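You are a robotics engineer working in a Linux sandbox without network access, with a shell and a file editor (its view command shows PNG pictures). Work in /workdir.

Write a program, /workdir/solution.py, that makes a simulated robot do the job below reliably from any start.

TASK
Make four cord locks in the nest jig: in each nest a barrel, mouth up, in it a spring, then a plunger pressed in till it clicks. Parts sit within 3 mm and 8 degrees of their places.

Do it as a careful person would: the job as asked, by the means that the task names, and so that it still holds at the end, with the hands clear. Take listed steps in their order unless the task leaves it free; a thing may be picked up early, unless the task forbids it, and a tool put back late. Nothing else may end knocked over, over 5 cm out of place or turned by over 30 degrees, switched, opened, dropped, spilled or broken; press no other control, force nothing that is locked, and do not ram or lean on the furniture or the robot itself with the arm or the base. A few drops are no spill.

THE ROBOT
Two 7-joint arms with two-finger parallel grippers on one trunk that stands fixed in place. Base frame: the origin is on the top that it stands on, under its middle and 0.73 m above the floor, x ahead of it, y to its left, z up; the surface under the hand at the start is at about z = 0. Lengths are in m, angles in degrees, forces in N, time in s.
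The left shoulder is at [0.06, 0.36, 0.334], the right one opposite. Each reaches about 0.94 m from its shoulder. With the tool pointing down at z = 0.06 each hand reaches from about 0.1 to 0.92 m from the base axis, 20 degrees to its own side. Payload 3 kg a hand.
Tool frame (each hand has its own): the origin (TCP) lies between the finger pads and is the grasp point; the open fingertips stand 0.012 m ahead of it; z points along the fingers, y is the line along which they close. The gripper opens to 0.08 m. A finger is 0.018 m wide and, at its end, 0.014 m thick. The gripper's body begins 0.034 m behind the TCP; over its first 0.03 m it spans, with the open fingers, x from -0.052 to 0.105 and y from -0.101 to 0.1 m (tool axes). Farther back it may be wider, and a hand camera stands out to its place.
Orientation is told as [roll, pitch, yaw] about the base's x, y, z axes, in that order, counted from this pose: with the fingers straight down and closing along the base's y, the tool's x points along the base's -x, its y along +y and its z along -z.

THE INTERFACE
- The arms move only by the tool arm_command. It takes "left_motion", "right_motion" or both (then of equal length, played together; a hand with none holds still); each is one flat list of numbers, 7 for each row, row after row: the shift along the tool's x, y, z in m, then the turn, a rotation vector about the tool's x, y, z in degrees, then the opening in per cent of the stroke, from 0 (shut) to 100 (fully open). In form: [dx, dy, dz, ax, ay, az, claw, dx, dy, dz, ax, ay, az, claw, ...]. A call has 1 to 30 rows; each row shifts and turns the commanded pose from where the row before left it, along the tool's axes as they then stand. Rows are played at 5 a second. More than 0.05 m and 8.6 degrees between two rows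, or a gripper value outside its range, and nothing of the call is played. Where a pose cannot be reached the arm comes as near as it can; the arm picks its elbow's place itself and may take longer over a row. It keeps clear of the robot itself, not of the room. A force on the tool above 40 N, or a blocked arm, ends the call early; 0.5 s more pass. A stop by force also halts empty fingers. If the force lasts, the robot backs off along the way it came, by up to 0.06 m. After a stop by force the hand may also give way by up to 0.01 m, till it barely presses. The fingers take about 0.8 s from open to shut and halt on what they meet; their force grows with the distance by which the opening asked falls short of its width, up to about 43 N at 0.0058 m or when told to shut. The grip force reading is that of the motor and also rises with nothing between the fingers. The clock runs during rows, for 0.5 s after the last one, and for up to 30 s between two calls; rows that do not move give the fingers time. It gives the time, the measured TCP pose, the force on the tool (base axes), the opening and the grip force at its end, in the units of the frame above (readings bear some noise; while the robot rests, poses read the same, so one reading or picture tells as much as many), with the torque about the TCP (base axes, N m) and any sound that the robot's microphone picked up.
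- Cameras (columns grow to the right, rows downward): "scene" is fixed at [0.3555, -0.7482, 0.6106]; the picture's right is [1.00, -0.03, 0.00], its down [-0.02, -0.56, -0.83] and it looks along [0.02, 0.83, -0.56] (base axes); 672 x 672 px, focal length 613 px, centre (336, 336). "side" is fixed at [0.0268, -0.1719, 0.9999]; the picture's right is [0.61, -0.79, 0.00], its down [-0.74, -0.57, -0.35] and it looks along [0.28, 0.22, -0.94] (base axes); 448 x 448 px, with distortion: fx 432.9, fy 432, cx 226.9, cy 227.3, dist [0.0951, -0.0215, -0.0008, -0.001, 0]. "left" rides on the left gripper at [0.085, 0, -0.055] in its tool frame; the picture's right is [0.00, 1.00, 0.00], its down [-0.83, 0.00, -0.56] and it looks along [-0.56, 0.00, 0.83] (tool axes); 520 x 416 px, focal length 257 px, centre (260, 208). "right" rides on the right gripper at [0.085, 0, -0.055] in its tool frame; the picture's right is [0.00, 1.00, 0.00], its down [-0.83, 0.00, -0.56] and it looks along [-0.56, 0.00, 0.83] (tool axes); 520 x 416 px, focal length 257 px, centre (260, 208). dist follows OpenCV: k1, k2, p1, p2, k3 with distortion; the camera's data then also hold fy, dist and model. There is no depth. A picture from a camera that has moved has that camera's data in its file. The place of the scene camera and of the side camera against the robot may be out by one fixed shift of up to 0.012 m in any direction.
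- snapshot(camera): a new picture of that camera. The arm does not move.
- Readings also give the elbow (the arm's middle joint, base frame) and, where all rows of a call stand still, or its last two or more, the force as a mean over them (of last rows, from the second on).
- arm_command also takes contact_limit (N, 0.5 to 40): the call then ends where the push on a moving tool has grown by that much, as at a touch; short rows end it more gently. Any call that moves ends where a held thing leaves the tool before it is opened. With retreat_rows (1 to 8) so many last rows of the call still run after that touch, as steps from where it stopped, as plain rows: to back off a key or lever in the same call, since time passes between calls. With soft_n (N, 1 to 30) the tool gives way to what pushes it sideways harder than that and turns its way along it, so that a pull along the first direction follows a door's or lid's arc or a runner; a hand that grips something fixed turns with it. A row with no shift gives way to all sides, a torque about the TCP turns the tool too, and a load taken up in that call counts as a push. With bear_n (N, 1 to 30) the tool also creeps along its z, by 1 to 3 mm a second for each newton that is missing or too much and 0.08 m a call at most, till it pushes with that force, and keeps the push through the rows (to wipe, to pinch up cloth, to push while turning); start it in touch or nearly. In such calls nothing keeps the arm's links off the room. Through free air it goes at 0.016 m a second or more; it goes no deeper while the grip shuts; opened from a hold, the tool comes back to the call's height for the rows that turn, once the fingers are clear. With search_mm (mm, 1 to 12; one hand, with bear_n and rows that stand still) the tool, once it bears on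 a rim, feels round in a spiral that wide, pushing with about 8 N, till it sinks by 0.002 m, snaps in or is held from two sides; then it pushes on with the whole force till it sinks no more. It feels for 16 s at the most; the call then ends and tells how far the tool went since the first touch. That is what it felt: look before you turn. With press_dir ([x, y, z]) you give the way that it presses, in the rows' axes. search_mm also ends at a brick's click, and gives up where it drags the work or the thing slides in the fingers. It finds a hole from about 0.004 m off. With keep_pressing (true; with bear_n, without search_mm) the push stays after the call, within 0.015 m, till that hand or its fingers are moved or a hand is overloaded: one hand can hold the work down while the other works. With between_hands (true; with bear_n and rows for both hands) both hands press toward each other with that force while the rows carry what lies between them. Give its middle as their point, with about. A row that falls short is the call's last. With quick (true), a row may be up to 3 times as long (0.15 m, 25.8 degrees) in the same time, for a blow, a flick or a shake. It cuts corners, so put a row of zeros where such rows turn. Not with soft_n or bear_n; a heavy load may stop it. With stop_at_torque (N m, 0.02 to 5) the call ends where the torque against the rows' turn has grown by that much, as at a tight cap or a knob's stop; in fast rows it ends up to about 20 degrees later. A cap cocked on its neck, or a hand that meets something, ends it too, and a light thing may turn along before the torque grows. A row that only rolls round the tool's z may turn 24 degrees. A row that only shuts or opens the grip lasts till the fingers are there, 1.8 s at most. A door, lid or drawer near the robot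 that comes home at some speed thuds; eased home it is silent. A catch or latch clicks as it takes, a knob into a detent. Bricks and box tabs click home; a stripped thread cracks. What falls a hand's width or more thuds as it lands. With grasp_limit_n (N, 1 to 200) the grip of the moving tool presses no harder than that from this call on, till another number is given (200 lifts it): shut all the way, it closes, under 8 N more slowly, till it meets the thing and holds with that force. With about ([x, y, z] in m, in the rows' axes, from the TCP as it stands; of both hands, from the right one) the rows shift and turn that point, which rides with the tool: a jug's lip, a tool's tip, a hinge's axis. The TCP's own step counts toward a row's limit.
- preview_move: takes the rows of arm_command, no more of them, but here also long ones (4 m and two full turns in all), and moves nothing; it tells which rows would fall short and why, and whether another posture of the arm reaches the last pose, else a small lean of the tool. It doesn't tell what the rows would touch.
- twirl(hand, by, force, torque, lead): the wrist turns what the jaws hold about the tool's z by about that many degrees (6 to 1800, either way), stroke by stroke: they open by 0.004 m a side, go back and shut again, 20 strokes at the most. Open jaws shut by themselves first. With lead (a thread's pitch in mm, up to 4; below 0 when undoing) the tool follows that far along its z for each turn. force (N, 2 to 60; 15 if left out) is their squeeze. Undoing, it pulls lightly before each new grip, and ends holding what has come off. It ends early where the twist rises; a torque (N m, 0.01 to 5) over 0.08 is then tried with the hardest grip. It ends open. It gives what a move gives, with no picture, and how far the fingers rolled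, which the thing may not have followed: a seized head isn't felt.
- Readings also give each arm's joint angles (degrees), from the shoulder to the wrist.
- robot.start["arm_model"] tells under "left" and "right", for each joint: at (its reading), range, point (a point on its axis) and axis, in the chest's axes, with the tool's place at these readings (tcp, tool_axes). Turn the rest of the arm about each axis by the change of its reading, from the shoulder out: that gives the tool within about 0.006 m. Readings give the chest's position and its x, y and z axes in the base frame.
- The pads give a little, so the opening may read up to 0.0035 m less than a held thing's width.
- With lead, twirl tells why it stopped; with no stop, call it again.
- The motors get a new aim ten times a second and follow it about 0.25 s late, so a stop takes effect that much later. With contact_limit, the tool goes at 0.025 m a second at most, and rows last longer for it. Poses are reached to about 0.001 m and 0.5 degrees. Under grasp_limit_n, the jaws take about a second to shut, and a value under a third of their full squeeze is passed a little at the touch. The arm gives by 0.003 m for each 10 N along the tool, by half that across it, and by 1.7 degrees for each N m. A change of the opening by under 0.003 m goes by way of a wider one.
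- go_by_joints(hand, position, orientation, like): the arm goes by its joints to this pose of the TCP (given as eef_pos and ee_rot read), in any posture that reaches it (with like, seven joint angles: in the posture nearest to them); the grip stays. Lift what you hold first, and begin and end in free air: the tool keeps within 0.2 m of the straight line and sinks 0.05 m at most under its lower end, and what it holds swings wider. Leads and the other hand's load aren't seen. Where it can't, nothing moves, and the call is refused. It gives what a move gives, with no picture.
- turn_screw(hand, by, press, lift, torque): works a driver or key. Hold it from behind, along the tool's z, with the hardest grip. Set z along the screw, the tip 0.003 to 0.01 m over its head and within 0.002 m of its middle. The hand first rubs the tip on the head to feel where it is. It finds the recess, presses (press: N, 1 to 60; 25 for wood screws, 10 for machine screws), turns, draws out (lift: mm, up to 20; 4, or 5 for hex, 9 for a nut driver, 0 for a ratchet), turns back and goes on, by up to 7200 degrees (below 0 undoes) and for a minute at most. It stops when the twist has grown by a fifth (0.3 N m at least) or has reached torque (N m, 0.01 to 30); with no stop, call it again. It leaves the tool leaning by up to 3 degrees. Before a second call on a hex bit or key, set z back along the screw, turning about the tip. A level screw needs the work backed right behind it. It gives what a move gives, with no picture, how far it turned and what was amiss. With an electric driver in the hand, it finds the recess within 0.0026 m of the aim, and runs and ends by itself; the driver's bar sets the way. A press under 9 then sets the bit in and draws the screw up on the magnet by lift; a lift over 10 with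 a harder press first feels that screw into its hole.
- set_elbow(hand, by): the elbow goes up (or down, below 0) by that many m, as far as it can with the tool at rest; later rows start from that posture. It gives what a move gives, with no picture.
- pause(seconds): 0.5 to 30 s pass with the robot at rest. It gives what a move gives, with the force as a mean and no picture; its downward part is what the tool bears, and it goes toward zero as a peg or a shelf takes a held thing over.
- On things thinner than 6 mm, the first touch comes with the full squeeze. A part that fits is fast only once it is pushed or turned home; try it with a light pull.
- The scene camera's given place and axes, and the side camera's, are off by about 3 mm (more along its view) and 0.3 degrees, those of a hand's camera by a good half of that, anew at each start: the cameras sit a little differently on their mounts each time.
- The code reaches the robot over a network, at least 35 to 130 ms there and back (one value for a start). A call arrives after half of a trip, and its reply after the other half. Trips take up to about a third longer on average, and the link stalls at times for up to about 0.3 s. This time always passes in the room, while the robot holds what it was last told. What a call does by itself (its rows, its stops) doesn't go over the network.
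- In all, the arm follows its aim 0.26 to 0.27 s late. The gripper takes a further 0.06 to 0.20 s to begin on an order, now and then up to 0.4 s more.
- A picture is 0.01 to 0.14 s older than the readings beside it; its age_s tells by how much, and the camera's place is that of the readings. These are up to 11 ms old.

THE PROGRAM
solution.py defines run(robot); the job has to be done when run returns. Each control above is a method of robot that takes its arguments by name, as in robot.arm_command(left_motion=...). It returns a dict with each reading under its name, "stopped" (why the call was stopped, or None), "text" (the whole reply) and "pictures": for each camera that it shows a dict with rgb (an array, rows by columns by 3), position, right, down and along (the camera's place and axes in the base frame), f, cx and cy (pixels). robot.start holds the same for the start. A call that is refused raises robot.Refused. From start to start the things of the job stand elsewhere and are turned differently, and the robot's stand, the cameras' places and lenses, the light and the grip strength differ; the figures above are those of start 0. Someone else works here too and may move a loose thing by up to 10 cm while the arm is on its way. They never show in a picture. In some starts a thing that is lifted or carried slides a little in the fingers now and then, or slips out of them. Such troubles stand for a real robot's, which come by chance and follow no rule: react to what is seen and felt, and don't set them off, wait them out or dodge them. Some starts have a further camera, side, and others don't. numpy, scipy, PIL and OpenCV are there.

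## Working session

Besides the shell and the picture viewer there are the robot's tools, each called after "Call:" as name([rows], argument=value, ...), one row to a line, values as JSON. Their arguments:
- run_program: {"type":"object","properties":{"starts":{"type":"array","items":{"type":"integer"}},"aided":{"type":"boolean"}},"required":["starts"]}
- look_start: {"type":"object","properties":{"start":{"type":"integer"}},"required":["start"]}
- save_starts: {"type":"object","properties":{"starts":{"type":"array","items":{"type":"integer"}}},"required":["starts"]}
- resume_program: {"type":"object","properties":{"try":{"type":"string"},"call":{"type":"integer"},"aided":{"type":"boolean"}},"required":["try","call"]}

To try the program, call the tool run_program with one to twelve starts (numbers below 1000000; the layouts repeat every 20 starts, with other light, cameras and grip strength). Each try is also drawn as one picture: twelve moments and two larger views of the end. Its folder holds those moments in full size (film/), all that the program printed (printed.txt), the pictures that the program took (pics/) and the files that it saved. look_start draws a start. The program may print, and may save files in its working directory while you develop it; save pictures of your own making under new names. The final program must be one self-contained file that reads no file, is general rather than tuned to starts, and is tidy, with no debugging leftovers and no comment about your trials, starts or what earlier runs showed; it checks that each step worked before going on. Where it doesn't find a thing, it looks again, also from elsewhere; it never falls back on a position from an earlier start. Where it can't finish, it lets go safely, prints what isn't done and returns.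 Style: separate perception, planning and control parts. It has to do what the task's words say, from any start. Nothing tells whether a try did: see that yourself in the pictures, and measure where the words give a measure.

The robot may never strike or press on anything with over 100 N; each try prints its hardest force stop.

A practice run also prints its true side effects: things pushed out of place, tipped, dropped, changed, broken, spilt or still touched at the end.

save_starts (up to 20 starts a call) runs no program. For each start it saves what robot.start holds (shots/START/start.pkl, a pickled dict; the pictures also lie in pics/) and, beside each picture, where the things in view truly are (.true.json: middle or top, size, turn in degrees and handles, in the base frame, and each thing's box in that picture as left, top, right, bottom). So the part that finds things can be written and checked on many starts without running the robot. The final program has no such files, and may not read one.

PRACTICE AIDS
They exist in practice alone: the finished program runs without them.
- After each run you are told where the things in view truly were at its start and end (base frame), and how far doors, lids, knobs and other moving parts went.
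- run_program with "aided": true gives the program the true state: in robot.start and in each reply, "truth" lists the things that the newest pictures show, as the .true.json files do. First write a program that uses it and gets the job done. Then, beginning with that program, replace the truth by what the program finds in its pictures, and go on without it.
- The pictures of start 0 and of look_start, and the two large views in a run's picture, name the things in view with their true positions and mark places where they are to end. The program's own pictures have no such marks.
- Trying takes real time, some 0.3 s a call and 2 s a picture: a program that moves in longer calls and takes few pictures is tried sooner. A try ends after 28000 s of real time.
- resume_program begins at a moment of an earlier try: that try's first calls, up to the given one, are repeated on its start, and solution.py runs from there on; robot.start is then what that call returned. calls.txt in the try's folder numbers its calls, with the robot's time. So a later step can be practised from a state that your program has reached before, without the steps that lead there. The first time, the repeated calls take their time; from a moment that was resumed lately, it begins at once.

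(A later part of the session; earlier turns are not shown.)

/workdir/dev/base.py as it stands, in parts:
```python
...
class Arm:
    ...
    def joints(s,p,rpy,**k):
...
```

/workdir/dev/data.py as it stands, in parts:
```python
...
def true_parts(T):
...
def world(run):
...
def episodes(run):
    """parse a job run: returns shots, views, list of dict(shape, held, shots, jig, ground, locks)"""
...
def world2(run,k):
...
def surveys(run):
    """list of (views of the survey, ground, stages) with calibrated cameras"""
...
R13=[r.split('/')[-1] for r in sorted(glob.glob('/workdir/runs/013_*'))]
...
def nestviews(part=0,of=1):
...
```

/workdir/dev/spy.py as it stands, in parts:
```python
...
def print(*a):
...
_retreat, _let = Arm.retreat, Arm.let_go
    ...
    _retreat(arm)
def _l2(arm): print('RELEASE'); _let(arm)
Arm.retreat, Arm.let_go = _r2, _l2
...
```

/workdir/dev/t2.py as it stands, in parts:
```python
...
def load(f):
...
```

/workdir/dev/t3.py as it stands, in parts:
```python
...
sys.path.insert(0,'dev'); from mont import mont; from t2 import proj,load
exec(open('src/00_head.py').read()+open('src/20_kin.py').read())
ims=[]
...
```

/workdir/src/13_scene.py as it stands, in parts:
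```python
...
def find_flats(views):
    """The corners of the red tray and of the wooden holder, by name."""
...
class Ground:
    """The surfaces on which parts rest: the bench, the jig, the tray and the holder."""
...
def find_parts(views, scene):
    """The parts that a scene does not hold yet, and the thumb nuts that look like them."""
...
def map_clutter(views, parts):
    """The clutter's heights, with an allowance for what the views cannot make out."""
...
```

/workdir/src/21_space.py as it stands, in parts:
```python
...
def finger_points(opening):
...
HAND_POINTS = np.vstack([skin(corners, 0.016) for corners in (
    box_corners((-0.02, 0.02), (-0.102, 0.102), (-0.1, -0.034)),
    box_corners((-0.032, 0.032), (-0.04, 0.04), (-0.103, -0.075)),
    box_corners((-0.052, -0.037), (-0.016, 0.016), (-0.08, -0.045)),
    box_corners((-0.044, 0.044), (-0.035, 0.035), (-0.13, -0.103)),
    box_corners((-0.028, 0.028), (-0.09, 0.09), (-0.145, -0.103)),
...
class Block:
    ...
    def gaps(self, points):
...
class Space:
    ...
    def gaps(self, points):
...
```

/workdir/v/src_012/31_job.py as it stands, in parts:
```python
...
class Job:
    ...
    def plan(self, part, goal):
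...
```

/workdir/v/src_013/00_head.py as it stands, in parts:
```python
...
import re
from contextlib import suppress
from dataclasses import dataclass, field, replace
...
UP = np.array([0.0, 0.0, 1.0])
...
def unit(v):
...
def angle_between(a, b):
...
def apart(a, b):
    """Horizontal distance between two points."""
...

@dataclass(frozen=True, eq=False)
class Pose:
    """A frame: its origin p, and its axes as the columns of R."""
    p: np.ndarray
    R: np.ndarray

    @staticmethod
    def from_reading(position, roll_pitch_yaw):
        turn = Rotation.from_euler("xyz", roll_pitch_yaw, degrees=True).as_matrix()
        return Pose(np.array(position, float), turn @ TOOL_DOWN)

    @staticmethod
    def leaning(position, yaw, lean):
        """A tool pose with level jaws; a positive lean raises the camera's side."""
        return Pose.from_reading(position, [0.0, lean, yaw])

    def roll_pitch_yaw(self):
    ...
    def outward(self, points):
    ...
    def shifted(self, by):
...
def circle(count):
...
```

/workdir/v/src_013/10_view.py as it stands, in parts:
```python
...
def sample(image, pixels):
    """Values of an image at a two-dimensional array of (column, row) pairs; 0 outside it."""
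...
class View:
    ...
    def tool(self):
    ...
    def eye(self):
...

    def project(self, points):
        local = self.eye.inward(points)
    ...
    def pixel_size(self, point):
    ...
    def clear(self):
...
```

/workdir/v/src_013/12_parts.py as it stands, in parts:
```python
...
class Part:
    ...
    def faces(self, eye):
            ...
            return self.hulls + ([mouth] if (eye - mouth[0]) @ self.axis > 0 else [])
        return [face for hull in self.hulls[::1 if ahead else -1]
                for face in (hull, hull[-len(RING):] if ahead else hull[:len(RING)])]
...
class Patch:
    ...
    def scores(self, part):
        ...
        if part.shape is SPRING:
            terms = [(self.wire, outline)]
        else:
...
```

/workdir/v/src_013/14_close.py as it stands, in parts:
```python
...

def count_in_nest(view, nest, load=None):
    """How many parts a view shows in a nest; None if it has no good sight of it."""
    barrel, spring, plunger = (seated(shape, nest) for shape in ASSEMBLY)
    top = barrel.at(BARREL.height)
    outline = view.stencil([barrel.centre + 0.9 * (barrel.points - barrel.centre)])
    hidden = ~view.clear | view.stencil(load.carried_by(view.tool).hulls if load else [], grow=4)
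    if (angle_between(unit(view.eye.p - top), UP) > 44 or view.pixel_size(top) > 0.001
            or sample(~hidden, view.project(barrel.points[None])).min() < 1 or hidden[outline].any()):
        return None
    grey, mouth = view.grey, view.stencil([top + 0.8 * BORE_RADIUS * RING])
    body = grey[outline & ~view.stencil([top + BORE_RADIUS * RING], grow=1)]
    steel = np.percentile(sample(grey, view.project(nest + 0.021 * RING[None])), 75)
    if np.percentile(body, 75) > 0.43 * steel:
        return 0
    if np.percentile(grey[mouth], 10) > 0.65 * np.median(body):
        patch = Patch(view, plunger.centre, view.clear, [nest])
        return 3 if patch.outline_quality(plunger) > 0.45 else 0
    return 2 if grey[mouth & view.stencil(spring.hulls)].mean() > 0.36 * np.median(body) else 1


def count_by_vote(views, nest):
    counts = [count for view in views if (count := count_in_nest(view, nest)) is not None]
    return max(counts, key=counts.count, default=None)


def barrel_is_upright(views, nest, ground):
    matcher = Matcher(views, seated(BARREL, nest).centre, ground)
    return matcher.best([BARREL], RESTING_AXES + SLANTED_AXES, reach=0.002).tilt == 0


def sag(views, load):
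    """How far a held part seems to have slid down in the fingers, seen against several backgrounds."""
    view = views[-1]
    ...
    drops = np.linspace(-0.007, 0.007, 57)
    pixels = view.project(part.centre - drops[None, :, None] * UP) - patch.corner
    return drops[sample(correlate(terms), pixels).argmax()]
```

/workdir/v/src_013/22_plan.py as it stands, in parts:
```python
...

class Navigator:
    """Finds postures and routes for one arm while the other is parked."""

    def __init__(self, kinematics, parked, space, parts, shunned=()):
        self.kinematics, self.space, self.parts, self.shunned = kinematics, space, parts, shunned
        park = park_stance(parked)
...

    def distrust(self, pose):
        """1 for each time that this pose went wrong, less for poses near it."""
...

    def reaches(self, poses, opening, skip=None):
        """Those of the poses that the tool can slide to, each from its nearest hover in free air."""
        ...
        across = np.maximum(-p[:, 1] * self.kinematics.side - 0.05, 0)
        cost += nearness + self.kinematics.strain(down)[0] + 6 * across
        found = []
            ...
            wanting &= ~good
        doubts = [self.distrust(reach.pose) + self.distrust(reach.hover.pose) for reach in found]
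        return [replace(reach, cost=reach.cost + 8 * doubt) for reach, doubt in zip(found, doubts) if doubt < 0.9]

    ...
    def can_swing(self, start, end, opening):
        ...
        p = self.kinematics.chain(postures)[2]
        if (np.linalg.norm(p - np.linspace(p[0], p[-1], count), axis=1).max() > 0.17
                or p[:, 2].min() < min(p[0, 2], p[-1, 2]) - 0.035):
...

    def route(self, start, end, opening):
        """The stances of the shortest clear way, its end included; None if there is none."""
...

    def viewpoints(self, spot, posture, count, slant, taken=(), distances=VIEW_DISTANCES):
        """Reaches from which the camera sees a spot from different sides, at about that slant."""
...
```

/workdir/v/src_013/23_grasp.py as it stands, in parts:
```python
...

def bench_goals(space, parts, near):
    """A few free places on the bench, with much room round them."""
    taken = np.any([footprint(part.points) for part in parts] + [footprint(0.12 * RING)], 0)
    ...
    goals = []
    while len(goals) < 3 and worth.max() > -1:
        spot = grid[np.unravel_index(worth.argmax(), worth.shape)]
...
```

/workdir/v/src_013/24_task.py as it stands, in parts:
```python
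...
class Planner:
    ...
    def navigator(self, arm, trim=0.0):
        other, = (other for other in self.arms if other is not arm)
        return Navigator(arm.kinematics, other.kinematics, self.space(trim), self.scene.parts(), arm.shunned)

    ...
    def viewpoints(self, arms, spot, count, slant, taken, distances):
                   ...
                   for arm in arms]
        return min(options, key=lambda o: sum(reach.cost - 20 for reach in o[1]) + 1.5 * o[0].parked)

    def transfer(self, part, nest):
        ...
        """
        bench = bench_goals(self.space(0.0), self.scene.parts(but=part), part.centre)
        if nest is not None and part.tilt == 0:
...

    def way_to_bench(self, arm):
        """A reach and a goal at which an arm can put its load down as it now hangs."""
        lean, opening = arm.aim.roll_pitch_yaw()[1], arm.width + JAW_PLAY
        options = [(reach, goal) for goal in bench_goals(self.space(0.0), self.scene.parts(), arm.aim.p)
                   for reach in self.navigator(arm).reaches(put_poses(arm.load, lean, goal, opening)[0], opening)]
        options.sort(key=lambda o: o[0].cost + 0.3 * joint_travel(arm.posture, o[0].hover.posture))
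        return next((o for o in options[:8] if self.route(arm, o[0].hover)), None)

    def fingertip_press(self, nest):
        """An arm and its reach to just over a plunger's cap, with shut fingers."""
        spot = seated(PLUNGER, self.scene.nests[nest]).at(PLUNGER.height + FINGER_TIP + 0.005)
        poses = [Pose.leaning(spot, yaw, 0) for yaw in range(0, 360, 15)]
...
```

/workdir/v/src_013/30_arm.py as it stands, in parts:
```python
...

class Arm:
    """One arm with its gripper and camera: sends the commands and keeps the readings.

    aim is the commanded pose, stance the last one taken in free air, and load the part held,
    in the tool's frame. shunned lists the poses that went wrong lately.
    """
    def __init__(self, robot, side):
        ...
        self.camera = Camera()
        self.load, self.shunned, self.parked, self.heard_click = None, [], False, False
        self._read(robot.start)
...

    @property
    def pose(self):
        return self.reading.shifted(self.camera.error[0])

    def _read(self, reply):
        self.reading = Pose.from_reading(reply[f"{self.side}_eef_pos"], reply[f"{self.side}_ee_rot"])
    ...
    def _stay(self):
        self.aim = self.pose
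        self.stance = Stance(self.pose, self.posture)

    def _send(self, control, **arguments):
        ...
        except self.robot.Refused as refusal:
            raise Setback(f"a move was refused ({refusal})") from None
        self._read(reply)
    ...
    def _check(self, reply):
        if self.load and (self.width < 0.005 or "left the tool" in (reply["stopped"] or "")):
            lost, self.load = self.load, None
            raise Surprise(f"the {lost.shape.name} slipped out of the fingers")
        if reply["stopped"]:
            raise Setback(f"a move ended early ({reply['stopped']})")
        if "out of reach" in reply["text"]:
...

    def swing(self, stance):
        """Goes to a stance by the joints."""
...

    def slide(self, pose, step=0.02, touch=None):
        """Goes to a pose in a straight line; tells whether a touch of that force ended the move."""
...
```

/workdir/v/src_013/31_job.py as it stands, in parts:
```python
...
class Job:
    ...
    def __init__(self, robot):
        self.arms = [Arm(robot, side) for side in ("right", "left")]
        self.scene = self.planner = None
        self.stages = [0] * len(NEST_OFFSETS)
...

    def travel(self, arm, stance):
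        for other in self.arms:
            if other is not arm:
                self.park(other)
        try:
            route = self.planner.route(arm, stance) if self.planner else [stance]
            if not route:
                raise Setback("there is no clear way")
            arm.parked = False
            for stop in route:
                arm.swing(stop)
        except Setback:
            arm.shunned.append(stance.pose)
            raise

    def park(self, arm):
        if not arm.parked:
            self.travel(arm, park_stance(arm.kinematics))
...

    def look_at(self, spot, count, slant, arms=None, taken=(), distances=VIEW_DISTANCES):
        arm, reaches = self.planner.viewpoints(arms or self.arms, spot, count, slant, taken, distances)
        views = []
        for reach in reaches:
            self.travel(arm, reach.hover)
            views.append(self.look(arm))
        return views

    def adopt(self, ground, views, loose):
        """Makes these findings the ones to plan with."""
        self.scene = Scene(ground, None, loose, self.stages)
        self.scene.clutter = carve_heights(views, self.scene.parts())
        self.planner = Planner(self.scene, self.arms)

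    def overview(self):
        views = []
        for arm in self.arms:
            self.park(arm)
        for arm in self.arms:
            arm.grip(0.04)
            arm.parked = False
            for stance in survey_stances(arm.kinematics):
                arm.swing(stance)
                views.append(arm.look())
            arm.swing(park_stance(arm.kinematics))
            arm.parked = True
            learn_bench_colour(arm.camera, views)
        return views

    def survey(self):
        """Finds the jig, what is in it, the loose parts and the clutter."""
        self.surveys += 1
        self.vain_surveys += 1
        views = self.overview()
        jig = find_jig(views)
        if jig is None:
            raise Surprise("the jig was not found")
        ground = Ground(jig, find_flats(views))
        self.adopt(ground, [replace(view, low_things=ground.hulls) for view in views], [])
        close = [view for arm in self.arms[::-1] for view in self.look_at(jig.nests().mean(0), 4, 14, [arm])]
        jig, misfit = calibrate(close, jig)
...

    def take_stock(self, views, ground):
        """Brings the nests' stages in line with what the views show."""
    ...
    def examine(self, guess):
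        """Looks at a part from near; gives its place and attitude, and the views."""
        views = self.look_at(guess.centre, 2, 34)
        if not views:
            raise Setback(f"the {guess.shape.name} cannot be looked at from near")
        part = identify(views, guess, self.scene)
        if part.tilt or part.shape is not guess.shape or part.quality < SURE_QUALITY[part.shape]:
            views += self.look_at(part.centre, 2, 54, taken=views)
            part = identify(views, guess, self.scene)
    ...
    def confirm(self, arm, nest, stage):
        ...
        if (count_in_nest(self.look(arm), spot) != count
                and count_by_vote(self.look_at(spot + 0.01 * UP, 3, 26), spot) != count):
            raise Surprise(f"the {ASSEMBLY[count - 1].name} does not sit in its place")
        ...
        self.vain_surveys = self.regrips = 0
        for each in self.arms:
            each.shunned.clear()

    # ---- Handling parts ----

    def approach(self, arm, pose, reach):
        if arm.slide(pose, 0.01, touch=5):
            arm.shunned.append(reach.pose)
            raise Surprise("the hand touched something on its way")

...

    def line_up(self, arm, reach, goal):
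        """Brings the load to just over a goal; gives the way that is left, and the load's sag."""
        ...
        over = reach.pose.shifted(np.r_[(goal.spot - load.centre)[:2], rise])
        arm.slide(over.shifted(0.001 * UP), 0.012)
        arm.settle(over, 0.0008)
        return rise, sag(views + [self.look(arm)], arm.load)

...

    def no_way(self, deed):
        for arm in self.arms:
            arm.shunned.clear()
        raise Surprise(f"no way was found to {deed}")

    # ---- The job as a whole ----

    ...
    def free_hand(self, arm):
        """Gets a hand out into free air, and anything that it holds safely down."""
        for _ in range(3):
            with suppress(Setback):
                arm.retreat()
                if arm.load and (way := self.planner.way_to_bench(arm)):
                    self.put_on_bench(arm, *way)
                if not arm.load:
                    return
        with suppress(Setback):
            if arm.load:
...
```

View /workdir/v/a.png

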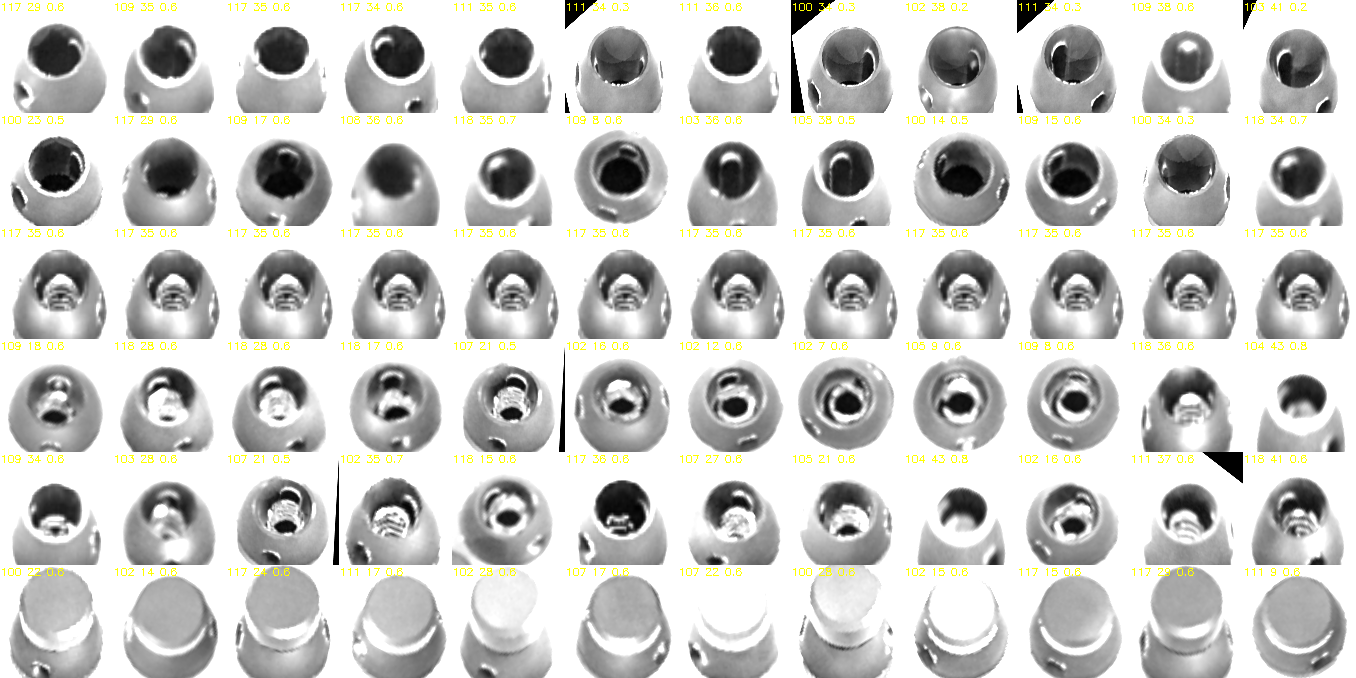

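```bash
cd /workdir/dev; cat > t52.py <<'EOF'
from data import *
M=sum((pickle.load(open(f'/workdir/v/mouth{i}.pkl','rb')) for i in (0,1)),[])
M=[m for m in M if m[2]<3]; a=np.arange(-56,57)*.25; E,F=np.meshgrid(a,a,indexing='ij')
st=np.array([m[2] for m in M]); sl=np.array([m[6] for m in M]); px=np.array([m[7] for m in M])*1e3; body=np.array([m[4] for m in M]); steel=np.array([m[5] for m in M])
for R,sh in ((5.6,0),(5.6,1),(5.6,1.5),(5,1),(6.2,1.5),(4.5,0),(4.5,.5)):
    f=[]
    for m in M:
        t=np.tan(np.radians(m[6])); reg=(np.hypot(E,F)<R)&(np.hypot(E-np.clip(E,6.5*t,20.5*t),F)<5); im=np.float32(m[8])
        f.append(min(np.roll(im,(int(round(d[0])),int(round(d[1]))),(0,1))[reg].mean() for d in np.vstack([[0,0,0],4*sh*circle(8)])))
    f=np.array(f)
    for nm,nv in (('body',body),('geo',np.sqrt(body*steel*.25))):
        g=f/nv; print(R,sh,nm.ljust(5),' | '.join('%.2f %.2f'%(g[s&(st==1)].max(),g[s&(st==2)].min()) for s in [(sl>=lo)&(sl<hi)&(px>.4) for lo,hi in ((0,12),(12,22),(22,31),(31,37),(37,45))]+[px<=.4]))
EOF
python3 t52.py
```

```text
5.6 0 body  0.24 0.54 | 0.31 0.46 | 0.38 0.51 | 0.55 0.52 | 0.43 0.39 | 0.42 0.70
5.6 0 geo   0.23 0.57 | 0.29 0.43 | 0.40 0.40 | 0.40 0.40 | 0.41 0.41 | 0.42 0.65
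5.6 1 body  0.21 0.47 | 0.24 0.44 | 0.32 0.49 | 0.37 0.39 | 0.42 0.21 | 0.37 0.60
5.6 1 geo   0.20 0.49 | 0.23 0.42 | 0.35 0.39 | 0.29 0.30 | 0.30 0.22 | 0.36 0.56
5.6 1.5 body  0.22 0.46 | 0.24 0.44 | 0.32 0.49 | 0.37 0.34 | 0.42 0.18 | 0.37 0.54
5.6 1.5 geo   0.21 0.48 | 0.23 0.41 | 0.34 0.38 | 0.28 0.26 | 0.30 0.20 | 0.36 0.51
5 1 body  0.20 0.47 | 0.23 0.45 | 0.31 0.48 | 0.36 0.38 | 0.41 0.16 | 0.37 0.58
5 1 geo   0.19 0.49 | 0.22 0.42 | 0.35 0.38 | 0.28 0.29 | 0.29 0.18 | 0.36 0.54
6.2 1.5 body  0.22 0.50 | 0.24 0.42 | 0.33 0.49 | 0.38 0.36 | 0.42 0.22 | 0.40 0.57
6.2 1.5 geo   0.21 0.52 | 0.23 0.40 | 0.36 0.38 | 0.32 0.28 | 0.30 0.24 | 0.37 0.53
4.5 0 body  0.21 0.48 | 0.26 0.51 | 0.39 0.55 | 0.36 0.49 | 0.43 0.18 | 0.49 0.70
4.5 0 geo   0.21 0.48 | 0.27 0.48 | 0.43 0.43 | 0.35 0.38 | 0.40 0.20 | 0.48 0.65
4.5 0.5 body  0.18 0.47 | 0.25 0.49 | 0.35 0.51 | 0.36 0.43 | 0.42 0.16 | 0.45 0.63
4.5 0.5 geo   0.18 0.47 | 0.24 0.47 | 0.39 0.40 | 0.31 0.33 | 0.35 0.17 | 0.43 0.59
```

```bash
cd /workdir && python3 - <<'EOF'
p='src/14_close.py'; s=open(p).read()
a=s.index('def count_in_nest'); b=s.index('def count_by_vote')
s=s[:a]+'''def count_in_nest(view, nest, load=None):
    """How many parts a view shows in a nest; None if it has no good sight of that."""
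    barrel, spring, plunger = (seated(shape, nest) for shape in ASSEMBLY)
    top = barrel.at(BARREL.height)
    slant = angle_between(unit(view.eye.p - top), UP)
    outline = view.stencil([barrel.centre + 0.9 * (barrel.points - barrel.centre)])
    hidden = ~view.clear | view.stencil(load.carried_by(view.tool).hulls if load else [], grow=4)
    if (slant > 44 or view.pixel_size(top) > 0.001 or hidden[outline].any()
            or sample(~hidden, view.project(barrel.points[None])).min() < 1):
        return None
    grey, mouth = view.grey, view.stencil([top + 0.8 * BORE_RADIUS * RING])
    body = grey[outline & ~view.stencil([top + BORE_RADIUS * RING], grow=1)]
    steel = np.percentile(sample(grey, view.project(nest + 0.021 * RING[None])), 75)
    if np.percentile(grey[mouth], 10) > 0.65 * np.median(body):
        patch = Patch(view, plunger.centre, view.clear, [nest])
        if np.median(body) < 0.43 * steel and patch.outline_quality(plunger) > 0.45:
            return 3
        return 0
    if np.percentile(body, 75) > 0.43 * steel:
        return 0
    # The barrel has some play, so the darkest of several places is taken to miss its bright rim.
    coils = np.argwhere(mouth & view.stencil(spring.hulls))[:, ::-1]
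    shifts = view.project(top + 0.001 * RING) - view.project(top)
    shine = sample(grey, coils + shifts[:, None]).mean(1).min() / np.median(body) - 0.38
    if abs(shine) < 0.014 * (slant - 29):
        return None
    return 2 if shine > 0 else 1


'''+s[b:]
open(p,'w').write(s)
p='src/12_parts.py'; s=open(p).read()
s=s.replace('''        return [face for hull in self.hulls[::1 if ahead else -1]''','''        if self.shape is SPRING:
            return self.hulls + [self.frame.outward(0.004 * RING + end * SPRING.height * UP)
                                 for end in (-0.5, 0.5)]
        return [face for hull in self.hulls[::1 if ahead else -1]''')
s=s.replace("terms = [(self.wire, outline)]","outline -= covers[1:].min(0)\n            terms = [(self.wire, outline)]")
open(p,'w').write(s)
EOF
cd dev; cat > t53.py <<'EOF'
from data import *
import collections
C=collections.Counter()
for run,k,v,n,st,load in nestviews(int(sys.argv[1]),2):
    c=count_in_nest(v,n,load); C[st,c]+=1
    if c not in (None,st): print(run,k,st,c,round(angle_between(unit(v.eye.p-n),UP)),end='; ')
print(sorted(C.items(),key=str))
EOF
(python3 t53.py 0 & python3 t53.py 1; wait)
cat > t54.py <<'EOF'
"""single-view spring quality and offset by slant"""
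from data import *
out=[]
for run in R13[int(sys.argv[1])::2]:
    V,G,st,S=surveys(run)[0]; S,VV,eps=episodes(run); _,F,H,K=world2(run,1)
    first=min(e['shots'][0] for e in eps if e['held'].shape is SPRING and e['shots'])
    sc=Scene(G,H,[f for f in F if f.shape is not BARREL],[0]*4)
    for f in F:
        if f.shape is not SPRING or abs(f.centre[1])>.45 or f.centre[0]<.02: continue
        for v in views_of(f.centre,V[:26]+VV[26:first],100):
            if v.pixel_size(f.centre)>.0011: continue
            p=relocate([v],f,sc); out.append((angle_between(unit(v.eye.p-f.centre),UP),v.pixel_size(f.centre)*1e3,p.quality,apart(p.centre,f.centre)*1e3))
o=np.array(out)
for lo,hi in ((0,8),(8,16),(16,24),(24,40),(40,70)):
    s=(o[:,0]>=lo)&(o[:,0]<hi)
    if s.any(): print(lo,hi,s.sum(),'q',np.percentile(o[s,2],[0,10,50]).round(2),'err',np.percentile(o[s,3],[50,90,100]).round(1))
EOF
(python3 t54.py 0 & python3 t54.py 1; wait)
```

```text
012_start106 120 3 0 36; 012_start108 120 3 0 35; 012_start117 83 2 0 33; 012_start117 158 3 0 34; 013_start102 135 3 0 5; 013_start102 166 3 0 5; 013_start105 134 3 0 38; 013_start111 157 3 0 8; [((0, 0), 174), ((1, 1), 400), ((1, None), 26), ((2, 0), 1), ((2, 2), 492), ((2, None), 2), ((3, 0), 7), ((3, 3), 239)]
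013_start114 30 0 2 37; 013_start114 32 0 2 37; 013_start114 139 3 0 35; 013_start118 274 3 0 27; 013_start118 289 3 0 36; [((0, 0), 174), ((0, 2), 2), ((1, 1), 494), ((1, None), 20), ((2, 2), 867), ((2, None), 5), ((3, 0), 3), ((3, 3), 201)]
0 8 2 q [0.81 0.81 0.83] err [0.2 0.3 0.4]
8 16 13 q [0.63 0.79 0.84] err [0.4 0.7 0.8]
16 24 14 q [0.57 0.6  0.71] err [0.3 0.6 0.8]
24 40 85 q [0.35 0.56 0.72] err [0.3 0.6 1.4]
40 70 124 q [-1.    0.38  0.6 ] err [0.5 1.3 9.3]
0 8 1 q [0.84 0.84 0.84] err [0.3 0.3 0.3]
8 16 8 q [0.72 0.79 0.88] err [0.2 0.4 0.5]
16 24 18 q [0.68 0.74 0.84] err [0.3 0.5 0.5]
24 40 70 q [0.35 0.53 0.76] err [0.3 0.5 0.9]
40 70 99 q [-0.05  0.24  0.52] err [0.5 1.  6.6]
```

```bash
cd /workdir && python3 - <<'EOF'
p='src/14_close.py'; s=open(p).read()
s=s.replace("part.centre - drops[None, :, None] * UP","part.centre + drops[None, :, None] * view.tool.R[:, 2]")
s=s.replace("How far a held part seems to have slid down in the fingers, seen against several backgrounds.","How far a held part seems to have slid toward the fingertips, seen against several backgrounds.")
open(p,'w').write(s)
EOF
cd dev; cat > t55.py <<'EOF'
from data import *
for run in R13[int(sys.argv[1])::2]:
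    S,V,eps=episodes(run); o=[]
    for e in eps:
        if len(e['shots'])<2: continue
        v=[V[k] for k in e['shots'][:2]]; p=e['held'].carried_by(v[1].tool)
        T=[c for s,c,t in true_parts(S[e['shots'][1]]['truth'] or []) if s is p.shape and np.linalg.norm(c-p.centre)<.012]
        d=(T[0]-p.centre)@v[1].tool.R*1e3 if T else [9,9,9]
        o.append('%s l%.0f %.1f(%.1f)'%(p.shape.name[0],v[1].tool.roll_pitch_yaw()[1],sag(v,e['held'])*1e3,d[2]+d[0]/1.24))
    print(run[-3:],' | '.join(o))
EOF
(python3 t55.py 0 & python3 t55.py 1; wait)
```

```text
102 b l-0 -0.3(-0.7) | b l0 0.5(1.0) | b l0 0.5(0.9) | b l-0 0.3(-0.3) | s l0 0.0(0.1) | s l0 -0.3(0.4) | s l-15 -1.3(-0.5) | s l15 0.0(0.5) | p l0 0.3(0.0) | p l-0 -0.3(-0.2) | p l-0 -0.3(-0.0) | p l-24 -0.3(-0.4) | p l0 0.5(-0.2)
105 b l0 0.3(0.9) | b l0 -0.3(-0.8) | b l-15 0.0(-1.2) | b l-15 0.3(0.7) | s l0 0.0(0.4) | s l0 -0.5(-0.5) | s l-15 -1.0(-1.0) | s l-15 -1.0(-0.8) | p l-33 -1.5(-1.2) | p l-30 -0.7(-1.3) | p l0 0.5(1.4) | p l-0 1.3(-0.1) | p l0 -0.7(-0.7) | p l15 0.3(0.6)
111 b l0 1.0(-0.1) | b l0 1.0(0.3) | b l-15 -1.7(-1.4) | b l0 0.5(0.7) | s l-0 -0.3(-0.5) | s l0 -0.7(-0.6) | s l15 -1.7(-0.8) | s l0 -0.3(-0.7) | s l0 0.7(-7.2) | p l-0 0.3(-0.8) | p l-0 0.3(-0.4) | p l-15 1.5(0.4) | p l-15 2.0(0.5)
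117 p l23 -5.0(-3.0) | b l-0 0.0(0.9) | b l0 2.0(1.2) | b l-29 0.3(0.5) | b l15 -0.5(-0.8) | s l28 3.8(1.2) | s l15 0.7(-1.1) | s l15 0.3(-0.0) | s l0 0.7(-0.9) | s l15 0.7(-1.9) | s l0 1.8(-0.6) | p l0 1.3(-0.5)
104 b l-24 -0.3(-0.3) | b l-0 0.7(1.4) | b l28 -0.3(0.9) | b l-15 -0.7(-1.1) | s l0 1.5(1.0) | s l-0 0.5(-0.4) | s l15 1.8(2.0)
109 b l-0 0.0(0.3) | b l-15 -0.5(-0.4) | b l-0 -0.3(0.1) | b l-24 0.0(0.8) | s l0 -0.3(-0.1) | s l-24 0.0(0.7)
114 b l0 -0.3(0.1) | b l0 0.5(0.5) | b l0 0.3(1.0) | b l0 -0.3(0.6) | s l-15 -1.3(-0.2) | s l-24 -0.7(0.1) | s l-15 -1.3(-1.6) | s l0 0.0(0.1) | p l-0 0.7(0.6) | p l-32 -1.0(0.3) | p l-31 -1.5(-0.5) | p l-0 -2.0(-1.1) | p l15 2.0(1.4) | p l0 -2.0(-0.9) | p l38 0.7(0.7)
118 b l-0 0.5(0.7) | b l-0 -0.3(-0.6) | b l-15 -0.3(-0.6) | b l54 1.5(1.6) | b l15 -0.3(-0.2) | s l-6 0.3(0.1) | s l0 0.7(-0.9) | s l-0 0.5(-0.3) | s l-24 0.0(0.2) | p l49 0.3(-2.2) | p l15 1.8(-1.1) | p l0 0.5(-0.5) | p l0 -1.5(-1.5) | p l54 0.7(-0.7) | p l-24 0.7(-0.5)
```

```bash
cd /workdir && python3 - <<'EOF'
def sub(p,*pairs):
    s=open(p).read()
    for a,b in pairs:
        assert s.count(a)==1,(p,a,s.count(a))
        s=s.replace(a,b)
    open(p,'w').write(s)
def between(p,a,b,new):
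    s=open(p).read(); i=s.index(a); j=s.index(b,i) if b else len(s)
    open(p,'w').write(s[:i]+new+s[j:])
open('dev/ed.py','w').write('''
def sub(p,*pairs):
    p='/workdir/src/'+p if '/' not in p else p
    s=open(p).read()
    for a,b in pairs:
        assert s.count(a)==1,(p,a,s.count(a))
        s=s.replace(a,b)
    open(p,'w').write(s)
def between(p,a,b,new):
    p='/workdir/src/'+p if '/' not in p else p
    s=open(p).read(); i=s.index(a); j=s.index(b,i) if b else len(s)
    open(p,'w').write(s[:i]+new+s[j:])
''')
sub('src/00_head.py',("from contextlib import suppress","from contextlib import contextmanager, suppress"))
sub('src/22_plan.py',
("""class Navigator:""",'''@dataclass
class Mishaps:
    """The poses, and the swings from one posture to another, that went wrong for an arm lately."""
    poses: list = field(default_factory=list)
    swings: list = field(default_factory=list)

    def distrust(self, pose):
        """1 for each time that this pose went wrong, less for poses near it."""
        return sum(np.exp(-np.sum((pose.p - bad.p) ** 2) / 0.03 ** 2 - 2 * np.sum((pose.R - bad.R) ** 2))
                   for bad in self.poses)

    def bars(self, start, end):
        return any(joint_travel(start, a) + joint_travel(end, b) < 0.1 for a, b in self.swings)


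class Navigator:'''),
("""parts, shunned=()):
        self.kinematics, self.space, self.parts, self.shunned = kinematics, space, parts, shunned""","""parts, mishaps):
        self.kinematics, self.space, self.parts, self.mishaps = kinematics, space, parts, mishaps"""),
("6 * across","10 * across"),
("""        doubts = [self.distrust(reach.pose) + self.distrust(reach.hover.pose) for reach in found]
        return [replace(reach, cost=reach.cost + 8 * doubt) for reach, doubt in zip(found, doubts) if doubt < 0.9]""",
"""        doubts = [max(map(self.mishaps.distrust, (reach.pose, reach.hover.pose))) for reach in found]
        return [replace(reach, cost=reach.cost + 8 * doubt)
                for reach, doubt in zip(found, doubts) if doubt < 0.9]"""),
("""        if (np.linalg.norm(p - np.linspace""","""        if (self.mishaps.bars(start.posture, end.posture)
                or np.linalg.norm(p - np.linspace"""))
s=open('src/22_plan.py').read(); i=s.rindex("    def distrust(self, pose)"); j=s.index("    def reaches"); open('src/22_plan.py','w').write(s[:i]+s[j:])
sub('src/23_grasp.py',
("def bench_goals(space, parts, near):\n    \"\"\"A few free places","def bench_goals(space, parts, near, count):\n    \"\"\"Free places"),
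("len(goals) < 3","len(goals) < count"))
between('src/24_task.py',"    def route(self","    def viewpoints",'''    def leg(self, arm, start, end):
        routes = (self.navigator(arm, trim).route(start, end, arm.width) for trim in TRIMS)
        return next(filter(None, routes), None)

    def route(self, arm, end):
        """The stances of a way to an end: directly, or else back along the trail and by the park."""
        if direct := self.leg(arm, arm.stance, end):
            return direct
        park, back = park_stance(arm.kinematics), arm.trail[::-1]
        if onward := self.leg(arm, park, end):
            for count, stance in enumerate(back):
                if home := self.leg(arm, stance, park):
                    return back[1:count + 1] + home + onward
        return None

''')
sub('src/24_task.py',("arm.shunned)","arm.mishaps)"),("+ 1.5 * o[0].parked","+ o[0].parked"),("self.scene.parts(but=part), part.centre)","self.scene.parts(but=part), part.centre, 3)"))
between('src/24_task.py',"    def way_to_bench","    def fingertip_press",'''    def way_to_bench(self, arm):
        """A reach and a goal at which an arm can put its load down as it now hangs."""
        lean, opening = arm.aim.roll_pitch_yaw()[1], arm.width + JAW_PLAY
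        options = []
        for rank, goal in enumerate(bench_goals(self.space(0.0), self.scene.parts(), arm.aim.p, 9)):
            poses, _ = put_poses(arm.load, lean, goal, opening)
            options += [(reach.cost + 0.3 * (rank + joint_travel(arm.posture, reach.hover.posture)),
                         reach, goal) for reach in self.navigator(arm).reaches(poses, opening)]
        return min(options, key=lambda option: option[0])[1:] if options else None

''')
sub('src/30_arm.py',
('''class Arm:''','''class Refusal(Setback):
    """The robot would not make a move, and stands as it stood."""


class Slip(Surprise):
    """A part fell out of the fingers."""


class Arm:'''),
("""aim is the commanded pose, stance the last one taken in free air, and load the part held,
    in the tool's frame. shunned lists the poses that went wrong lately.""","""aim is the commanded pose, trail lists the stances taken in free air, and load is the part
    held, in the tool's frame."""),
("self.load, self.shunned, self.parked, self.heard_click = None, [], False, False","self.trail, self.mishaps = [], Mishaps()\n        self.load, self.parked, self.heard_click = None, False, False"),
("""    def _read(self""","""    @property
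    def stance(self):
        return self.trail[-1]

    def _read(self"""),
("self.stance = Stance(self.pose, self.posture)","self.trail.append(Stance(self.pose, self.posture))"),
('raise Setback(f"a move was refused','raise Refusal(f"a move was refused'),
("""            lost, self.load = self.load, None
            raise Surprise(f"the {lost.shape.name} slipped""","""            lost = self.load
            self.let_go()
            raise Slip(f"the {lost.shape.name} slipped"""))
between('src/30_arm.py',"    def swing(self","    def slide(self",'''    @contextmanager
    def attempt(self, pose):
        """Lays the blame for a setback on a pose, so that the next plan avoids it."""
        try:
            yield
        except Setback as setback:
            if not isinstance(setback, Slip):
                self.mishaps.poses.append(pose)
            raise

    def swing(self, stance):
        """Goes to a stance by the joints."""
        swing = self.stance.posture, stance.posture
        try:
            reply = self._send(self.robot.go_by_joints, hand=self.side,
                               position=(stance.pose.p - self.camera.error[0]).tolist(),
                               orientation=stance.pose.roll_pitch_yaw().tolist(),
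                               like=np.degrees(stance.posture).tolist())
        except Refusal:
            self.mishaps.swings.append(swing)
            raise
        self.parked = False
        if reply["stopped"]:
            self.mishaps.swings.append(swing)
            self._stay()
        else:
            self.aim = stance.pose
            self.trail.append(stance)
        self._check(reply)

''')
J='src/31_job.py'
between(J,"    def travel(self","    def park(self",'''    def travel(self, arm, stance):
        """Brings an arm to a stance, with the other one parked; a refused route is planned anew."""
        for other in self.arms:
            if other is not arm:
                self.park(other)
        with arm.attempt(stance.pose):
            for _ in range(3):
                route = self.planner.route(arm, stance) if self.planner else [stance]
                if not route:
                    break
                with suppress(Refusal):
                    for stop in route:
                        arm.swing(stop)
                    return
            raise Setback("there is no clear way")

''')
between(J,"    def look_at(self","    def take_stock",'''    def look_at(self, spot, count, slant, arms=None, taken=(), distances=VIEW_DISTANCES):
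        """Views of a spot from different sides; a viewpoint that can't be reached is replaced."""
        views = []
        for _ in range(3):
            arm, reaches = self.planner.viewpoints(
                arms or self.arms, spot, count - len(views), slant, [*taken, *views], distances)
            with suppress(Setback):
                for reach in reaches:
                    self.travel(arm, reach.hover)
                    views.append(self.look(arm))
                break
        return views

    def adopt(self, ground, views, loose):
        """Makes these findings the ones to plan with."""
        self.scene = Scene(ground, None, loose, self.stages)
        self.scene.clutter = map_clutter(views, self.scene.parts())
        self.planner = Planner(self.scene, self.arms)

    def overview(self):
        views = []
        for arm in self.arms:
            self.park(arm)
        for arm in self.arms:
            arm.grip(0.04)
            for stance in survey_stances(arm.kinematics):
                with suppress(Refusal):
                    arm.swing(stance)
                    views.append(arm.look())
            arm.swing(park_stance(arm.kinematics))
            arm.parked = True
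            learn_bench_colour(arm.camera, views)
        return views

    def survey(self):
        """Finds the jig, what is in it, the loose parts and the clutter."""
        self.surveys += 1
        views = self.overview()
        jig = find_jig(views)
        if jig is None:
            raise Surprise("the jig was not found")
        ground = Ground(jig, find_flats(views))
        self.adopt(ground, [view.knowing(ground) for view in views], [])
        middle = jig.nests().mean(0)
        close = [view for arm in self.arms[::-1] for view in self.look_at(middle, 4, 14, [arm])]
        jig, misfit = calibrate(close, jig) if close else (jig, np.inf)
        if misfit > 0.4:
            raise Surprise("the jig does not look as it should from near")
        ground = Ground(jig, find_flats(views))
        views = [view.knowing(ground) for view in views + close]
        self.take_stock(views[-len(close):], ground)
        bench = Scene(ground, self.scene.clutter, [], self.stages)
        self.adopt(ground, views, find_parts(views, bench))
        self.vain_surveys += 1
        if self.vain_surveys > 1:
            self.adopt(ground, views, find_parts(views + self.search(), bench))

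    def search(self):
        """Further views of the bench, at another slant each time."""
        slant = (34, 14, 54)[self.vain_surveys % 3]
        return [view for spot in sorted(SEARCH_SPOTS, key=lambda spot: spot[1])
                for view in self.look_at(spot, 2, slant, distances=VIEW_DISTANCES[1:])]

''')
sub('src/10_view.py',("""    def project(self""","""    def knowing(self, ground):
        return replace(self, low_things=ground.hulls)

    def project(self"""))
sub(J,("self.look_at(spot + 0.01 * UP, 3, 26)","self.look_at(spot + 0.01 * UP, 3, 14)"),
("""        for each in self.arms:
            each.shunned.clear()
""","""        self.forget_mishaps()

    def forget_mishaps(self):
        for arm in self.arms:
            arm.mishaps = Mishaps()

    def no_way(self, deed):
        self.forget_mishaps()
        raise Surprise(f"no way was found to {deed}")
"""),
("""        views = self.look_at(guess.centre, 2, 34)
        if not views:
            raise Setback(f"the {guess.shape.name} cannot be looked at from near")
        part = identify(views, guess, self.scene)
        if part.tilt or part.shape is not guess.shape or part.quality < SURE_QUALITY[part.shape]:
""","""        views = self.look_at(guess.centre, 2, 34) or self.no_way(f"look at the {guess.shape.name}")
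        part = identify(views, guess, self.scene)
        if part.tilt or part.shape is not guess.shape or part.quality < SURE_QUALITY[part.shape]:
"""),
("""    def no_way(self, deed):
        for arm in self.arms:
            arm.shunned.clear()
        raise Surprise(f"no way was found to {deed}")

""",""))
between(J,"    def approach(self","    def line_up",'''    def pinpoint(self, arm, part, views):
        """Looks at a part once more, with the camera of the hand that is about to take it."""
        view = self.look(arm)
        seen = relocate([view], part, self.scene)
        if seen.quality < 0 or (seen.convincing and apart(seen.centre, part.centre) > 0.004):
            raise Surprise(f"the {part.shape.name} is no longer where it was")
        own = [view] * bool(seen.convincing) + [other for other in views if other.camera is arm.camera]
        return relocate(own or views, part, self.scene)

    def pick_up(self, arm, plan, part, views):
        arm.grip(plan.grip.width + JAW_PLAY)
        self.travel(arm, plan.pick.hover)
        with arm.attempt(plan.pick.pose):
            seen = self.pinpoint(arm, part, views)
            pose = plan.pick.pose.shifted((seen.centre - part.centre) * [1, 1, 0])
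            if arm.slide(pose.shifted(0.001 * unit(arm.aim.p - pose.p)), 0.01, touch=5):
                raise Surprise("the hand touched something on its way")
            arm.settle(pose, 0.001)
            arm.grip(0.0, SQUEEZES[part.shape])
            if not -0.004 < arm.width - plan.grip.width < 0.0015:
                arm.grip(max(arm.width, plan.grip.width) + JAW_PLAY)
                raise Surprise(f"the fingers did not close on the {part.shape.name}")
        load = seen.seen_from(arm.pose)
        arm.load = replace(load, centre=load.centre * [1, 0, 1])
        self.way_back = plan.pick, goal_under(seen)
        self.scene.loose.remove(part)
        arm.retreat()

''')
sub('src/23_grasp.py',("def bench_goals","""def goal_under(part):
    foot = part.points[:, 2].min()
    return Goal(np.r_[part.centre[:2], foot], foot, 0.0)


def bench_goals"""))
sub(J,("""            arm.shunned.append(reach.pose)
            raise Surprise(f"the {shape.name} did not go in")""","""            arm.mishaps.poses.append(reach.pose)
            raise Surprise(f"the {shape.name} did not go in")"""),
("""        arm.slide(over.shifted(0.001 * UP), 0.012)
        arm.settle(over, 0.0008)
""","""        with arm.attempt(reach.pose):
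            arm.slide(over.shifted(0.001 * UP), 0.012)
            arm.settle(over, 0.0008)
"""),
("self.scene = self.planner = None","self.scene = self.planner = self.way_back = None"),
("""        for _ in range(3):
            with suppress(Setback):
                arm.retreat()
                if arm.load and (way := self.planner.way_to_bench(arm)):
                    self.put_on_bench(arm, *way)
                if not arm.load:
                    return
""","""        for attempt in range(4):
            with suppress(Setback):
                arm.retreat()
                if arm.load:
                    way = self.planner.way_to_bench(arm) if attempt < 3 else None
                    self.put_on_bench(arm, *(way or self.way_back))
                return
"""))
sub('dev/spy.py',("def _l2(arm): print('RELEASE'); _let(arm)","def _l2(arm): print('RELEASE' if arm.width > .005 else 'EMPTY'); _let(arm)"))
EOF
grep -n "shunned" src/*.py; sed -n '/def work/,$p' src/31_job.py | head -20
```

```text
    def work(self):
        stale = True
        for _ in range(MOST_STEPS):
            try:
                if stale and self.surveys == MOST_SURVEYS:
                    return
                if stale:
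                    self.survey()
                    stale = False
                if not self.step():
                    return
            except Setback as setback:
                print(f"Setback: {setback}.")
                stale |= isinstance(setback, Surprise)
                for arm in self.arms:
                    self.free_hand(arm)

    def run(self):
        for arm in self.arms:
            with suppress(Setback):
```

```bash
cd /workdir/dev && python3 - <<'EOF'
from ed import *
sub('30_arm.py',('raise Setback(f"a move ended early','raise Surprise(f"a move ended early'),('"""The robot would not make a move, and stands as it stood."""','"""A move could not be begun; the arm stands as it stood."""'))
sub('31_job.py',('raise Setback("there is no clear way")','raise Refusal("there is no clear way")'),("""            with suppress(Setback):
                for reach in reaches:""","""            with suppress(Refusal):
                for reach in reaches:"""))
EOF
cat >> data.py <<'EOF'
class FakeArm:
    def __init__(s,k,side):
        s.kinematics=k; s.side=side; s.trail=[park_stance(k)]; s.mishaps=Mishaps(); s.width=.03; s.parked=True
    stance=property(lambda s:s.trail[-1]); posture=property(lambda s:s.trail[-1].posture)
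def planner(run,loose=None,stages=(0,0,0,0)):
    G,F,sp,K=world(run); H=pickle.load(open(f'/workdir/v/w_{run}.pkl','rb'))['H']
    return Planner(Scene(G,H,F,list(stages)),[FakeArm(K[h],h) for h in ('right','left')])
def try_part(pl,f,nest=3):
    t=time.time()
    for a in pl.arms: del a.trail[1:]
    a,vp=pl.viewpoints(pl.arms,f.centre,2,34,(),VIEW_DISTANCES); rv=vp and pl.route(a,vp[0].hover)
    r=pl.transfer(f,nest)
    if not r: return 99,'%s %s %.0f NONE v%d %.0fs'%(f.shape.name[0],f.centre[:2].round(3),f.tilt,len(vp),time.time()-t)
    a,T=r; r1=pl.route(a,T.pick.hover); a.trail+=r1 or [T.pick.hover]; r2=pl.route(a,T.put.hover)
    bad=not(r1 and r2 and rv and len(vp)==2)
    return T.cost+50*bad+10*(T.goal.nest is None and not f.tilt),'%s %s %.0f %s c%.1f l%d/%d x%.0f h%.2f nest %s r%s,%s v%d,%s %.0fs'%(f.shape.name[0],f.centre[:2].round(3),f.tilt,a.side[0],T.cost,T.grip.lean,round(T.put.pose.roll_pitch_yaw()[1]),T.grip.pad_x*1e3,T.pick.hover.pose.p[2],T.goal.nest,r1 and len(r1),r2 and len(r2),len(vp),rv and len(rv),time.time()-t)
W13=R13+['012_start100','012_start103','012_start106','012_start107','012_start108']
EOF
cat > t56.py <<'EOF'
from data import *
for run in W13[int(sys.argv[1])::2]:
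    pl=planner(run); F=pl.scene.loose
    for f in F:
        if f.shape is THUMB_NUT: continue
        k=ASSEMBLY.index(f.shape)
        pl.scene.loose=[g for g in F if g is f or g.shape is THUMB_NUT or ASSEMBLY.index(g.shape)>k]; pl.scene.stages=[k+1]*3+[k]
        c,s=try_part(pl,f)
        if c>5.5: print(run[-3:],s,flush=True)
EOF
time (python3 t56.py 0 & python3 t56.py 1; wait)
```

```text
104 p [ 0.265 -0.512] 90 NONE v2 10s
104 s [ 0.265 -0.356] 0 r c6.2 l38/38 x-3 h0.09 nest 3 r1,1 v2,3 14s
105 p [0.229 0.104] 180 l c5.9 l44/-33 x-6 h0.09 nest None r1,3 v2,2 7s
104 s [ 0.149 -0.277] 0 NONE v2 149s
109 b [0.072 0.161] 0 l c5.8 l44/44 x-3 h0.09 nest 3 r1,2 v2,2 11s
109 s [0.066 0.041] 0 l c6.2 l44/44 x-3 h0.09 nest 3 r1,1 v2,2 11s
114 p [ 0.061 -0.071] 0 l c4.7 l38/38 x-6 h0.09 nest 3 r2,1 v1,2 19s
114 p [ 0.417 -0.231] 180 l c9.3 l38/-32 x-6 h0.09 nest None r3,3 v2,2 18s
114 s [ 0.146 -0.241] 0 l c5.7 l-24/-24 x0 h0.09 nest 3 r2,1 v2,1 10s
118 b [ 0.085 -0.007] 0 r c7.4 l54/54 x-7 h0.09 nest 3 r1,1 v2,2 10s
117 p [ 0.31  -0.031] 0 NONE v2 184s
118 p [ 0.206 -0.348] 0 r c5.9 l49/49 x-6 h0.09 nest 3 r1,1 v2,1 15s
Still running in the background as job /tmp/bash_jobs.1000/3234a44ab0d2 (pid 5703).
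```

```bash
cd /workdir/dev && cat > t57.py <<'EOF'
from data import *
run=sys.argv[1]; c=np.array([float(x) for x in sys.argv[2].split(',')])
pl=planner(run); F=pl.scene.loose; f=min(F,key=lambda f:apart(f.centre,c)); k=ASSEMBLY.index(f.shape)
pl.scene.loose=[g for g in F if g is f or g.shape is THUMB_NUT or ASSEMBLY.index(g.shape)>k]
N=pl.navigator(pl.arms[1],.008)
for lean in sorted(FINE_LEANS):
    best=(-1,)
    for px in PAD_PLACES:
        g=Grip(GRIP_HEIGHTS[f.shape],2*f.shape.radius,px,lean,tuple(range(0,360,5))); ps=g.poses(f)
        p,R=np.array([a.p for a in ps]),np.array([a.R for a in ps]); m=N.hand_margins(p,R,finger_points(g.width+JAW_PLAY),f)[0]
        if m.max()>best[0]: best=(m.max(),px,ps[m.argmax()],(m>=0).sum())
    P_=best[2]; hp=P_.outward(HAND_POINTS); gg=np.minimum(N.space.gaps(hp),hp[:,2]); o=[]
    for a in pl.arms:
        q,ok=a.kinematics.natural([P_]); o.append((bool(ok[0]),round(pl.navigator(a,.008).arm_margins(P_.p[None],P_.R[None],q)[0][0]*1e3)))
    print(lean,'%.1f'%(best[0]*1e3),best[1],best[3],P_.roll_pitch_yaw()[2].round(),HAND_POINTS[gg.argmin()].round(3),hp[gg.argmin()].round(3),o)
EOF
python3 t57.py 013_start104 .149,-.277; cat /tmp/bash_jobs.1000/3234a44ab0d2/stdout | tail -n +13
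```

```text
-33 -0.8 -0.003 0 -125.0 [ 0.108  0.    -0.068] [ 0.226 -0.167  0.014] [(False, 61), (True, -17)]
-29 -1.3 -0.007 0 -130.0 [ 0.095  0.012 -0.048] [ 0.233 -0.196  0.011] [(False, 59), (True, -19)]
-27 -1.6 -0.007 0 -135.0 [-0.052 -0.005 -0.045] [ 0.134 -0.285  0.079] [(False, 57), (True, -20)]
-24 -4.0 0.0 0 155.0 [-0.02   0.024 -0.047] [ 0.143 -0.301  0.07 ] [(False, -27), (True, -58)]
-20 -4.0 0.0 0 160.0 [-0.02   0.024 -0.047] [ 0.141 -0.3    0.07 ] [(False, -26), (True, -52)]
-15 -4.0 0.0 0 165.0 [-0.02   0.024 -0.06 ] [ 0.141 -0.3    0.082] [(False, -29), (True, -40)]
-10 -4.0 0.0 0 175.0 [-0.02   0.024 -0.087] [ 0.144 -0.301  0.108] [(False, -28), (True, -25)]
-6 -4.0 0.0 0 180.0 [-0.02   0.024 -0.1  ] [ 0.14  -0.301  0.12 ] [(False, -26), (True, -26)]
-3 -4.0 0.0 0 -160.0 [-0.02   0.008 -0.047] [ 0.136 -0.291  0.067] [(False, -19), (True, -37)]
0 -4.0 0.0 0 -150.0 [-0.02   0.008 -0.1  ] [ 0.135 -0.294  0.119] [(False, -19), (True, -46)]
3 -4.0 0.003 0 10.0 [ 0.007 -0.086 -0.034] [ 0.162 -0.363  0.053] [(False, -21), (True, -34)]
6 -4.0 0.0 0 0.0 [-0.007 -0.102 -0.034] [ 0.16  -0.379  0.052] [(False, -26), (True, -26)]
10 -4.0 0.0 0 0.0 [-0.007 -0.086 -0.034] [ 0.163 -0.364  0.051] [(False, -24), (True, -23)]
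15 -4.0 0.0 0 0.0 [ 0.007 -0.102 -0.06 ] [ 0.16  -0.379  0.079] [(False, -23), (True, -34)]
21 -4.0 0.0 0 0.0 [ 0.007 -0.102 -0.034] [ 0.158 -0.379  0.053] [(False, -21), (True, -43)]
28 -4.0 0.0 0 0.0 [ 0.02  -0.102 -0.047] [ 0.157 -0.379  0.069] [(False, 14), (True, -41)]
34 -4.0 0.0 0 0.0 [ 0.02  -0.102 -0.034] [ 0.156 -0.379  0.057] [(False, 16), (True, -29)]
38 -4.0 0.0 0 0.0 [ 0.02  -0.102 -0.034] [ 0.159 -0.379  0.056] [(False, 18), (True, -17)]
44 -4.0 0.0 0 0.0 [ 0.092 -0.012 -0.065] [ 0.134 -0.289  0.127] [(False, 24), (True, 3)]
49 -4.0 0.0 0 0.0 [-0.052 -0.005 -0.045] [ 0.223 -0.283  0.006] [(True, 30), (True, 19)]
54 -1.7 -0.003 0 65.0 [-0.052 -0.016 -0.045] [ 0.194 -0.219  0.002] [(True, 38), (False, -9)]
118 s [ 0.207 -0.297] 0 r c6.2 l49/49 x-3 h0.09 nest 3 r1,1 v2,1 11s
```

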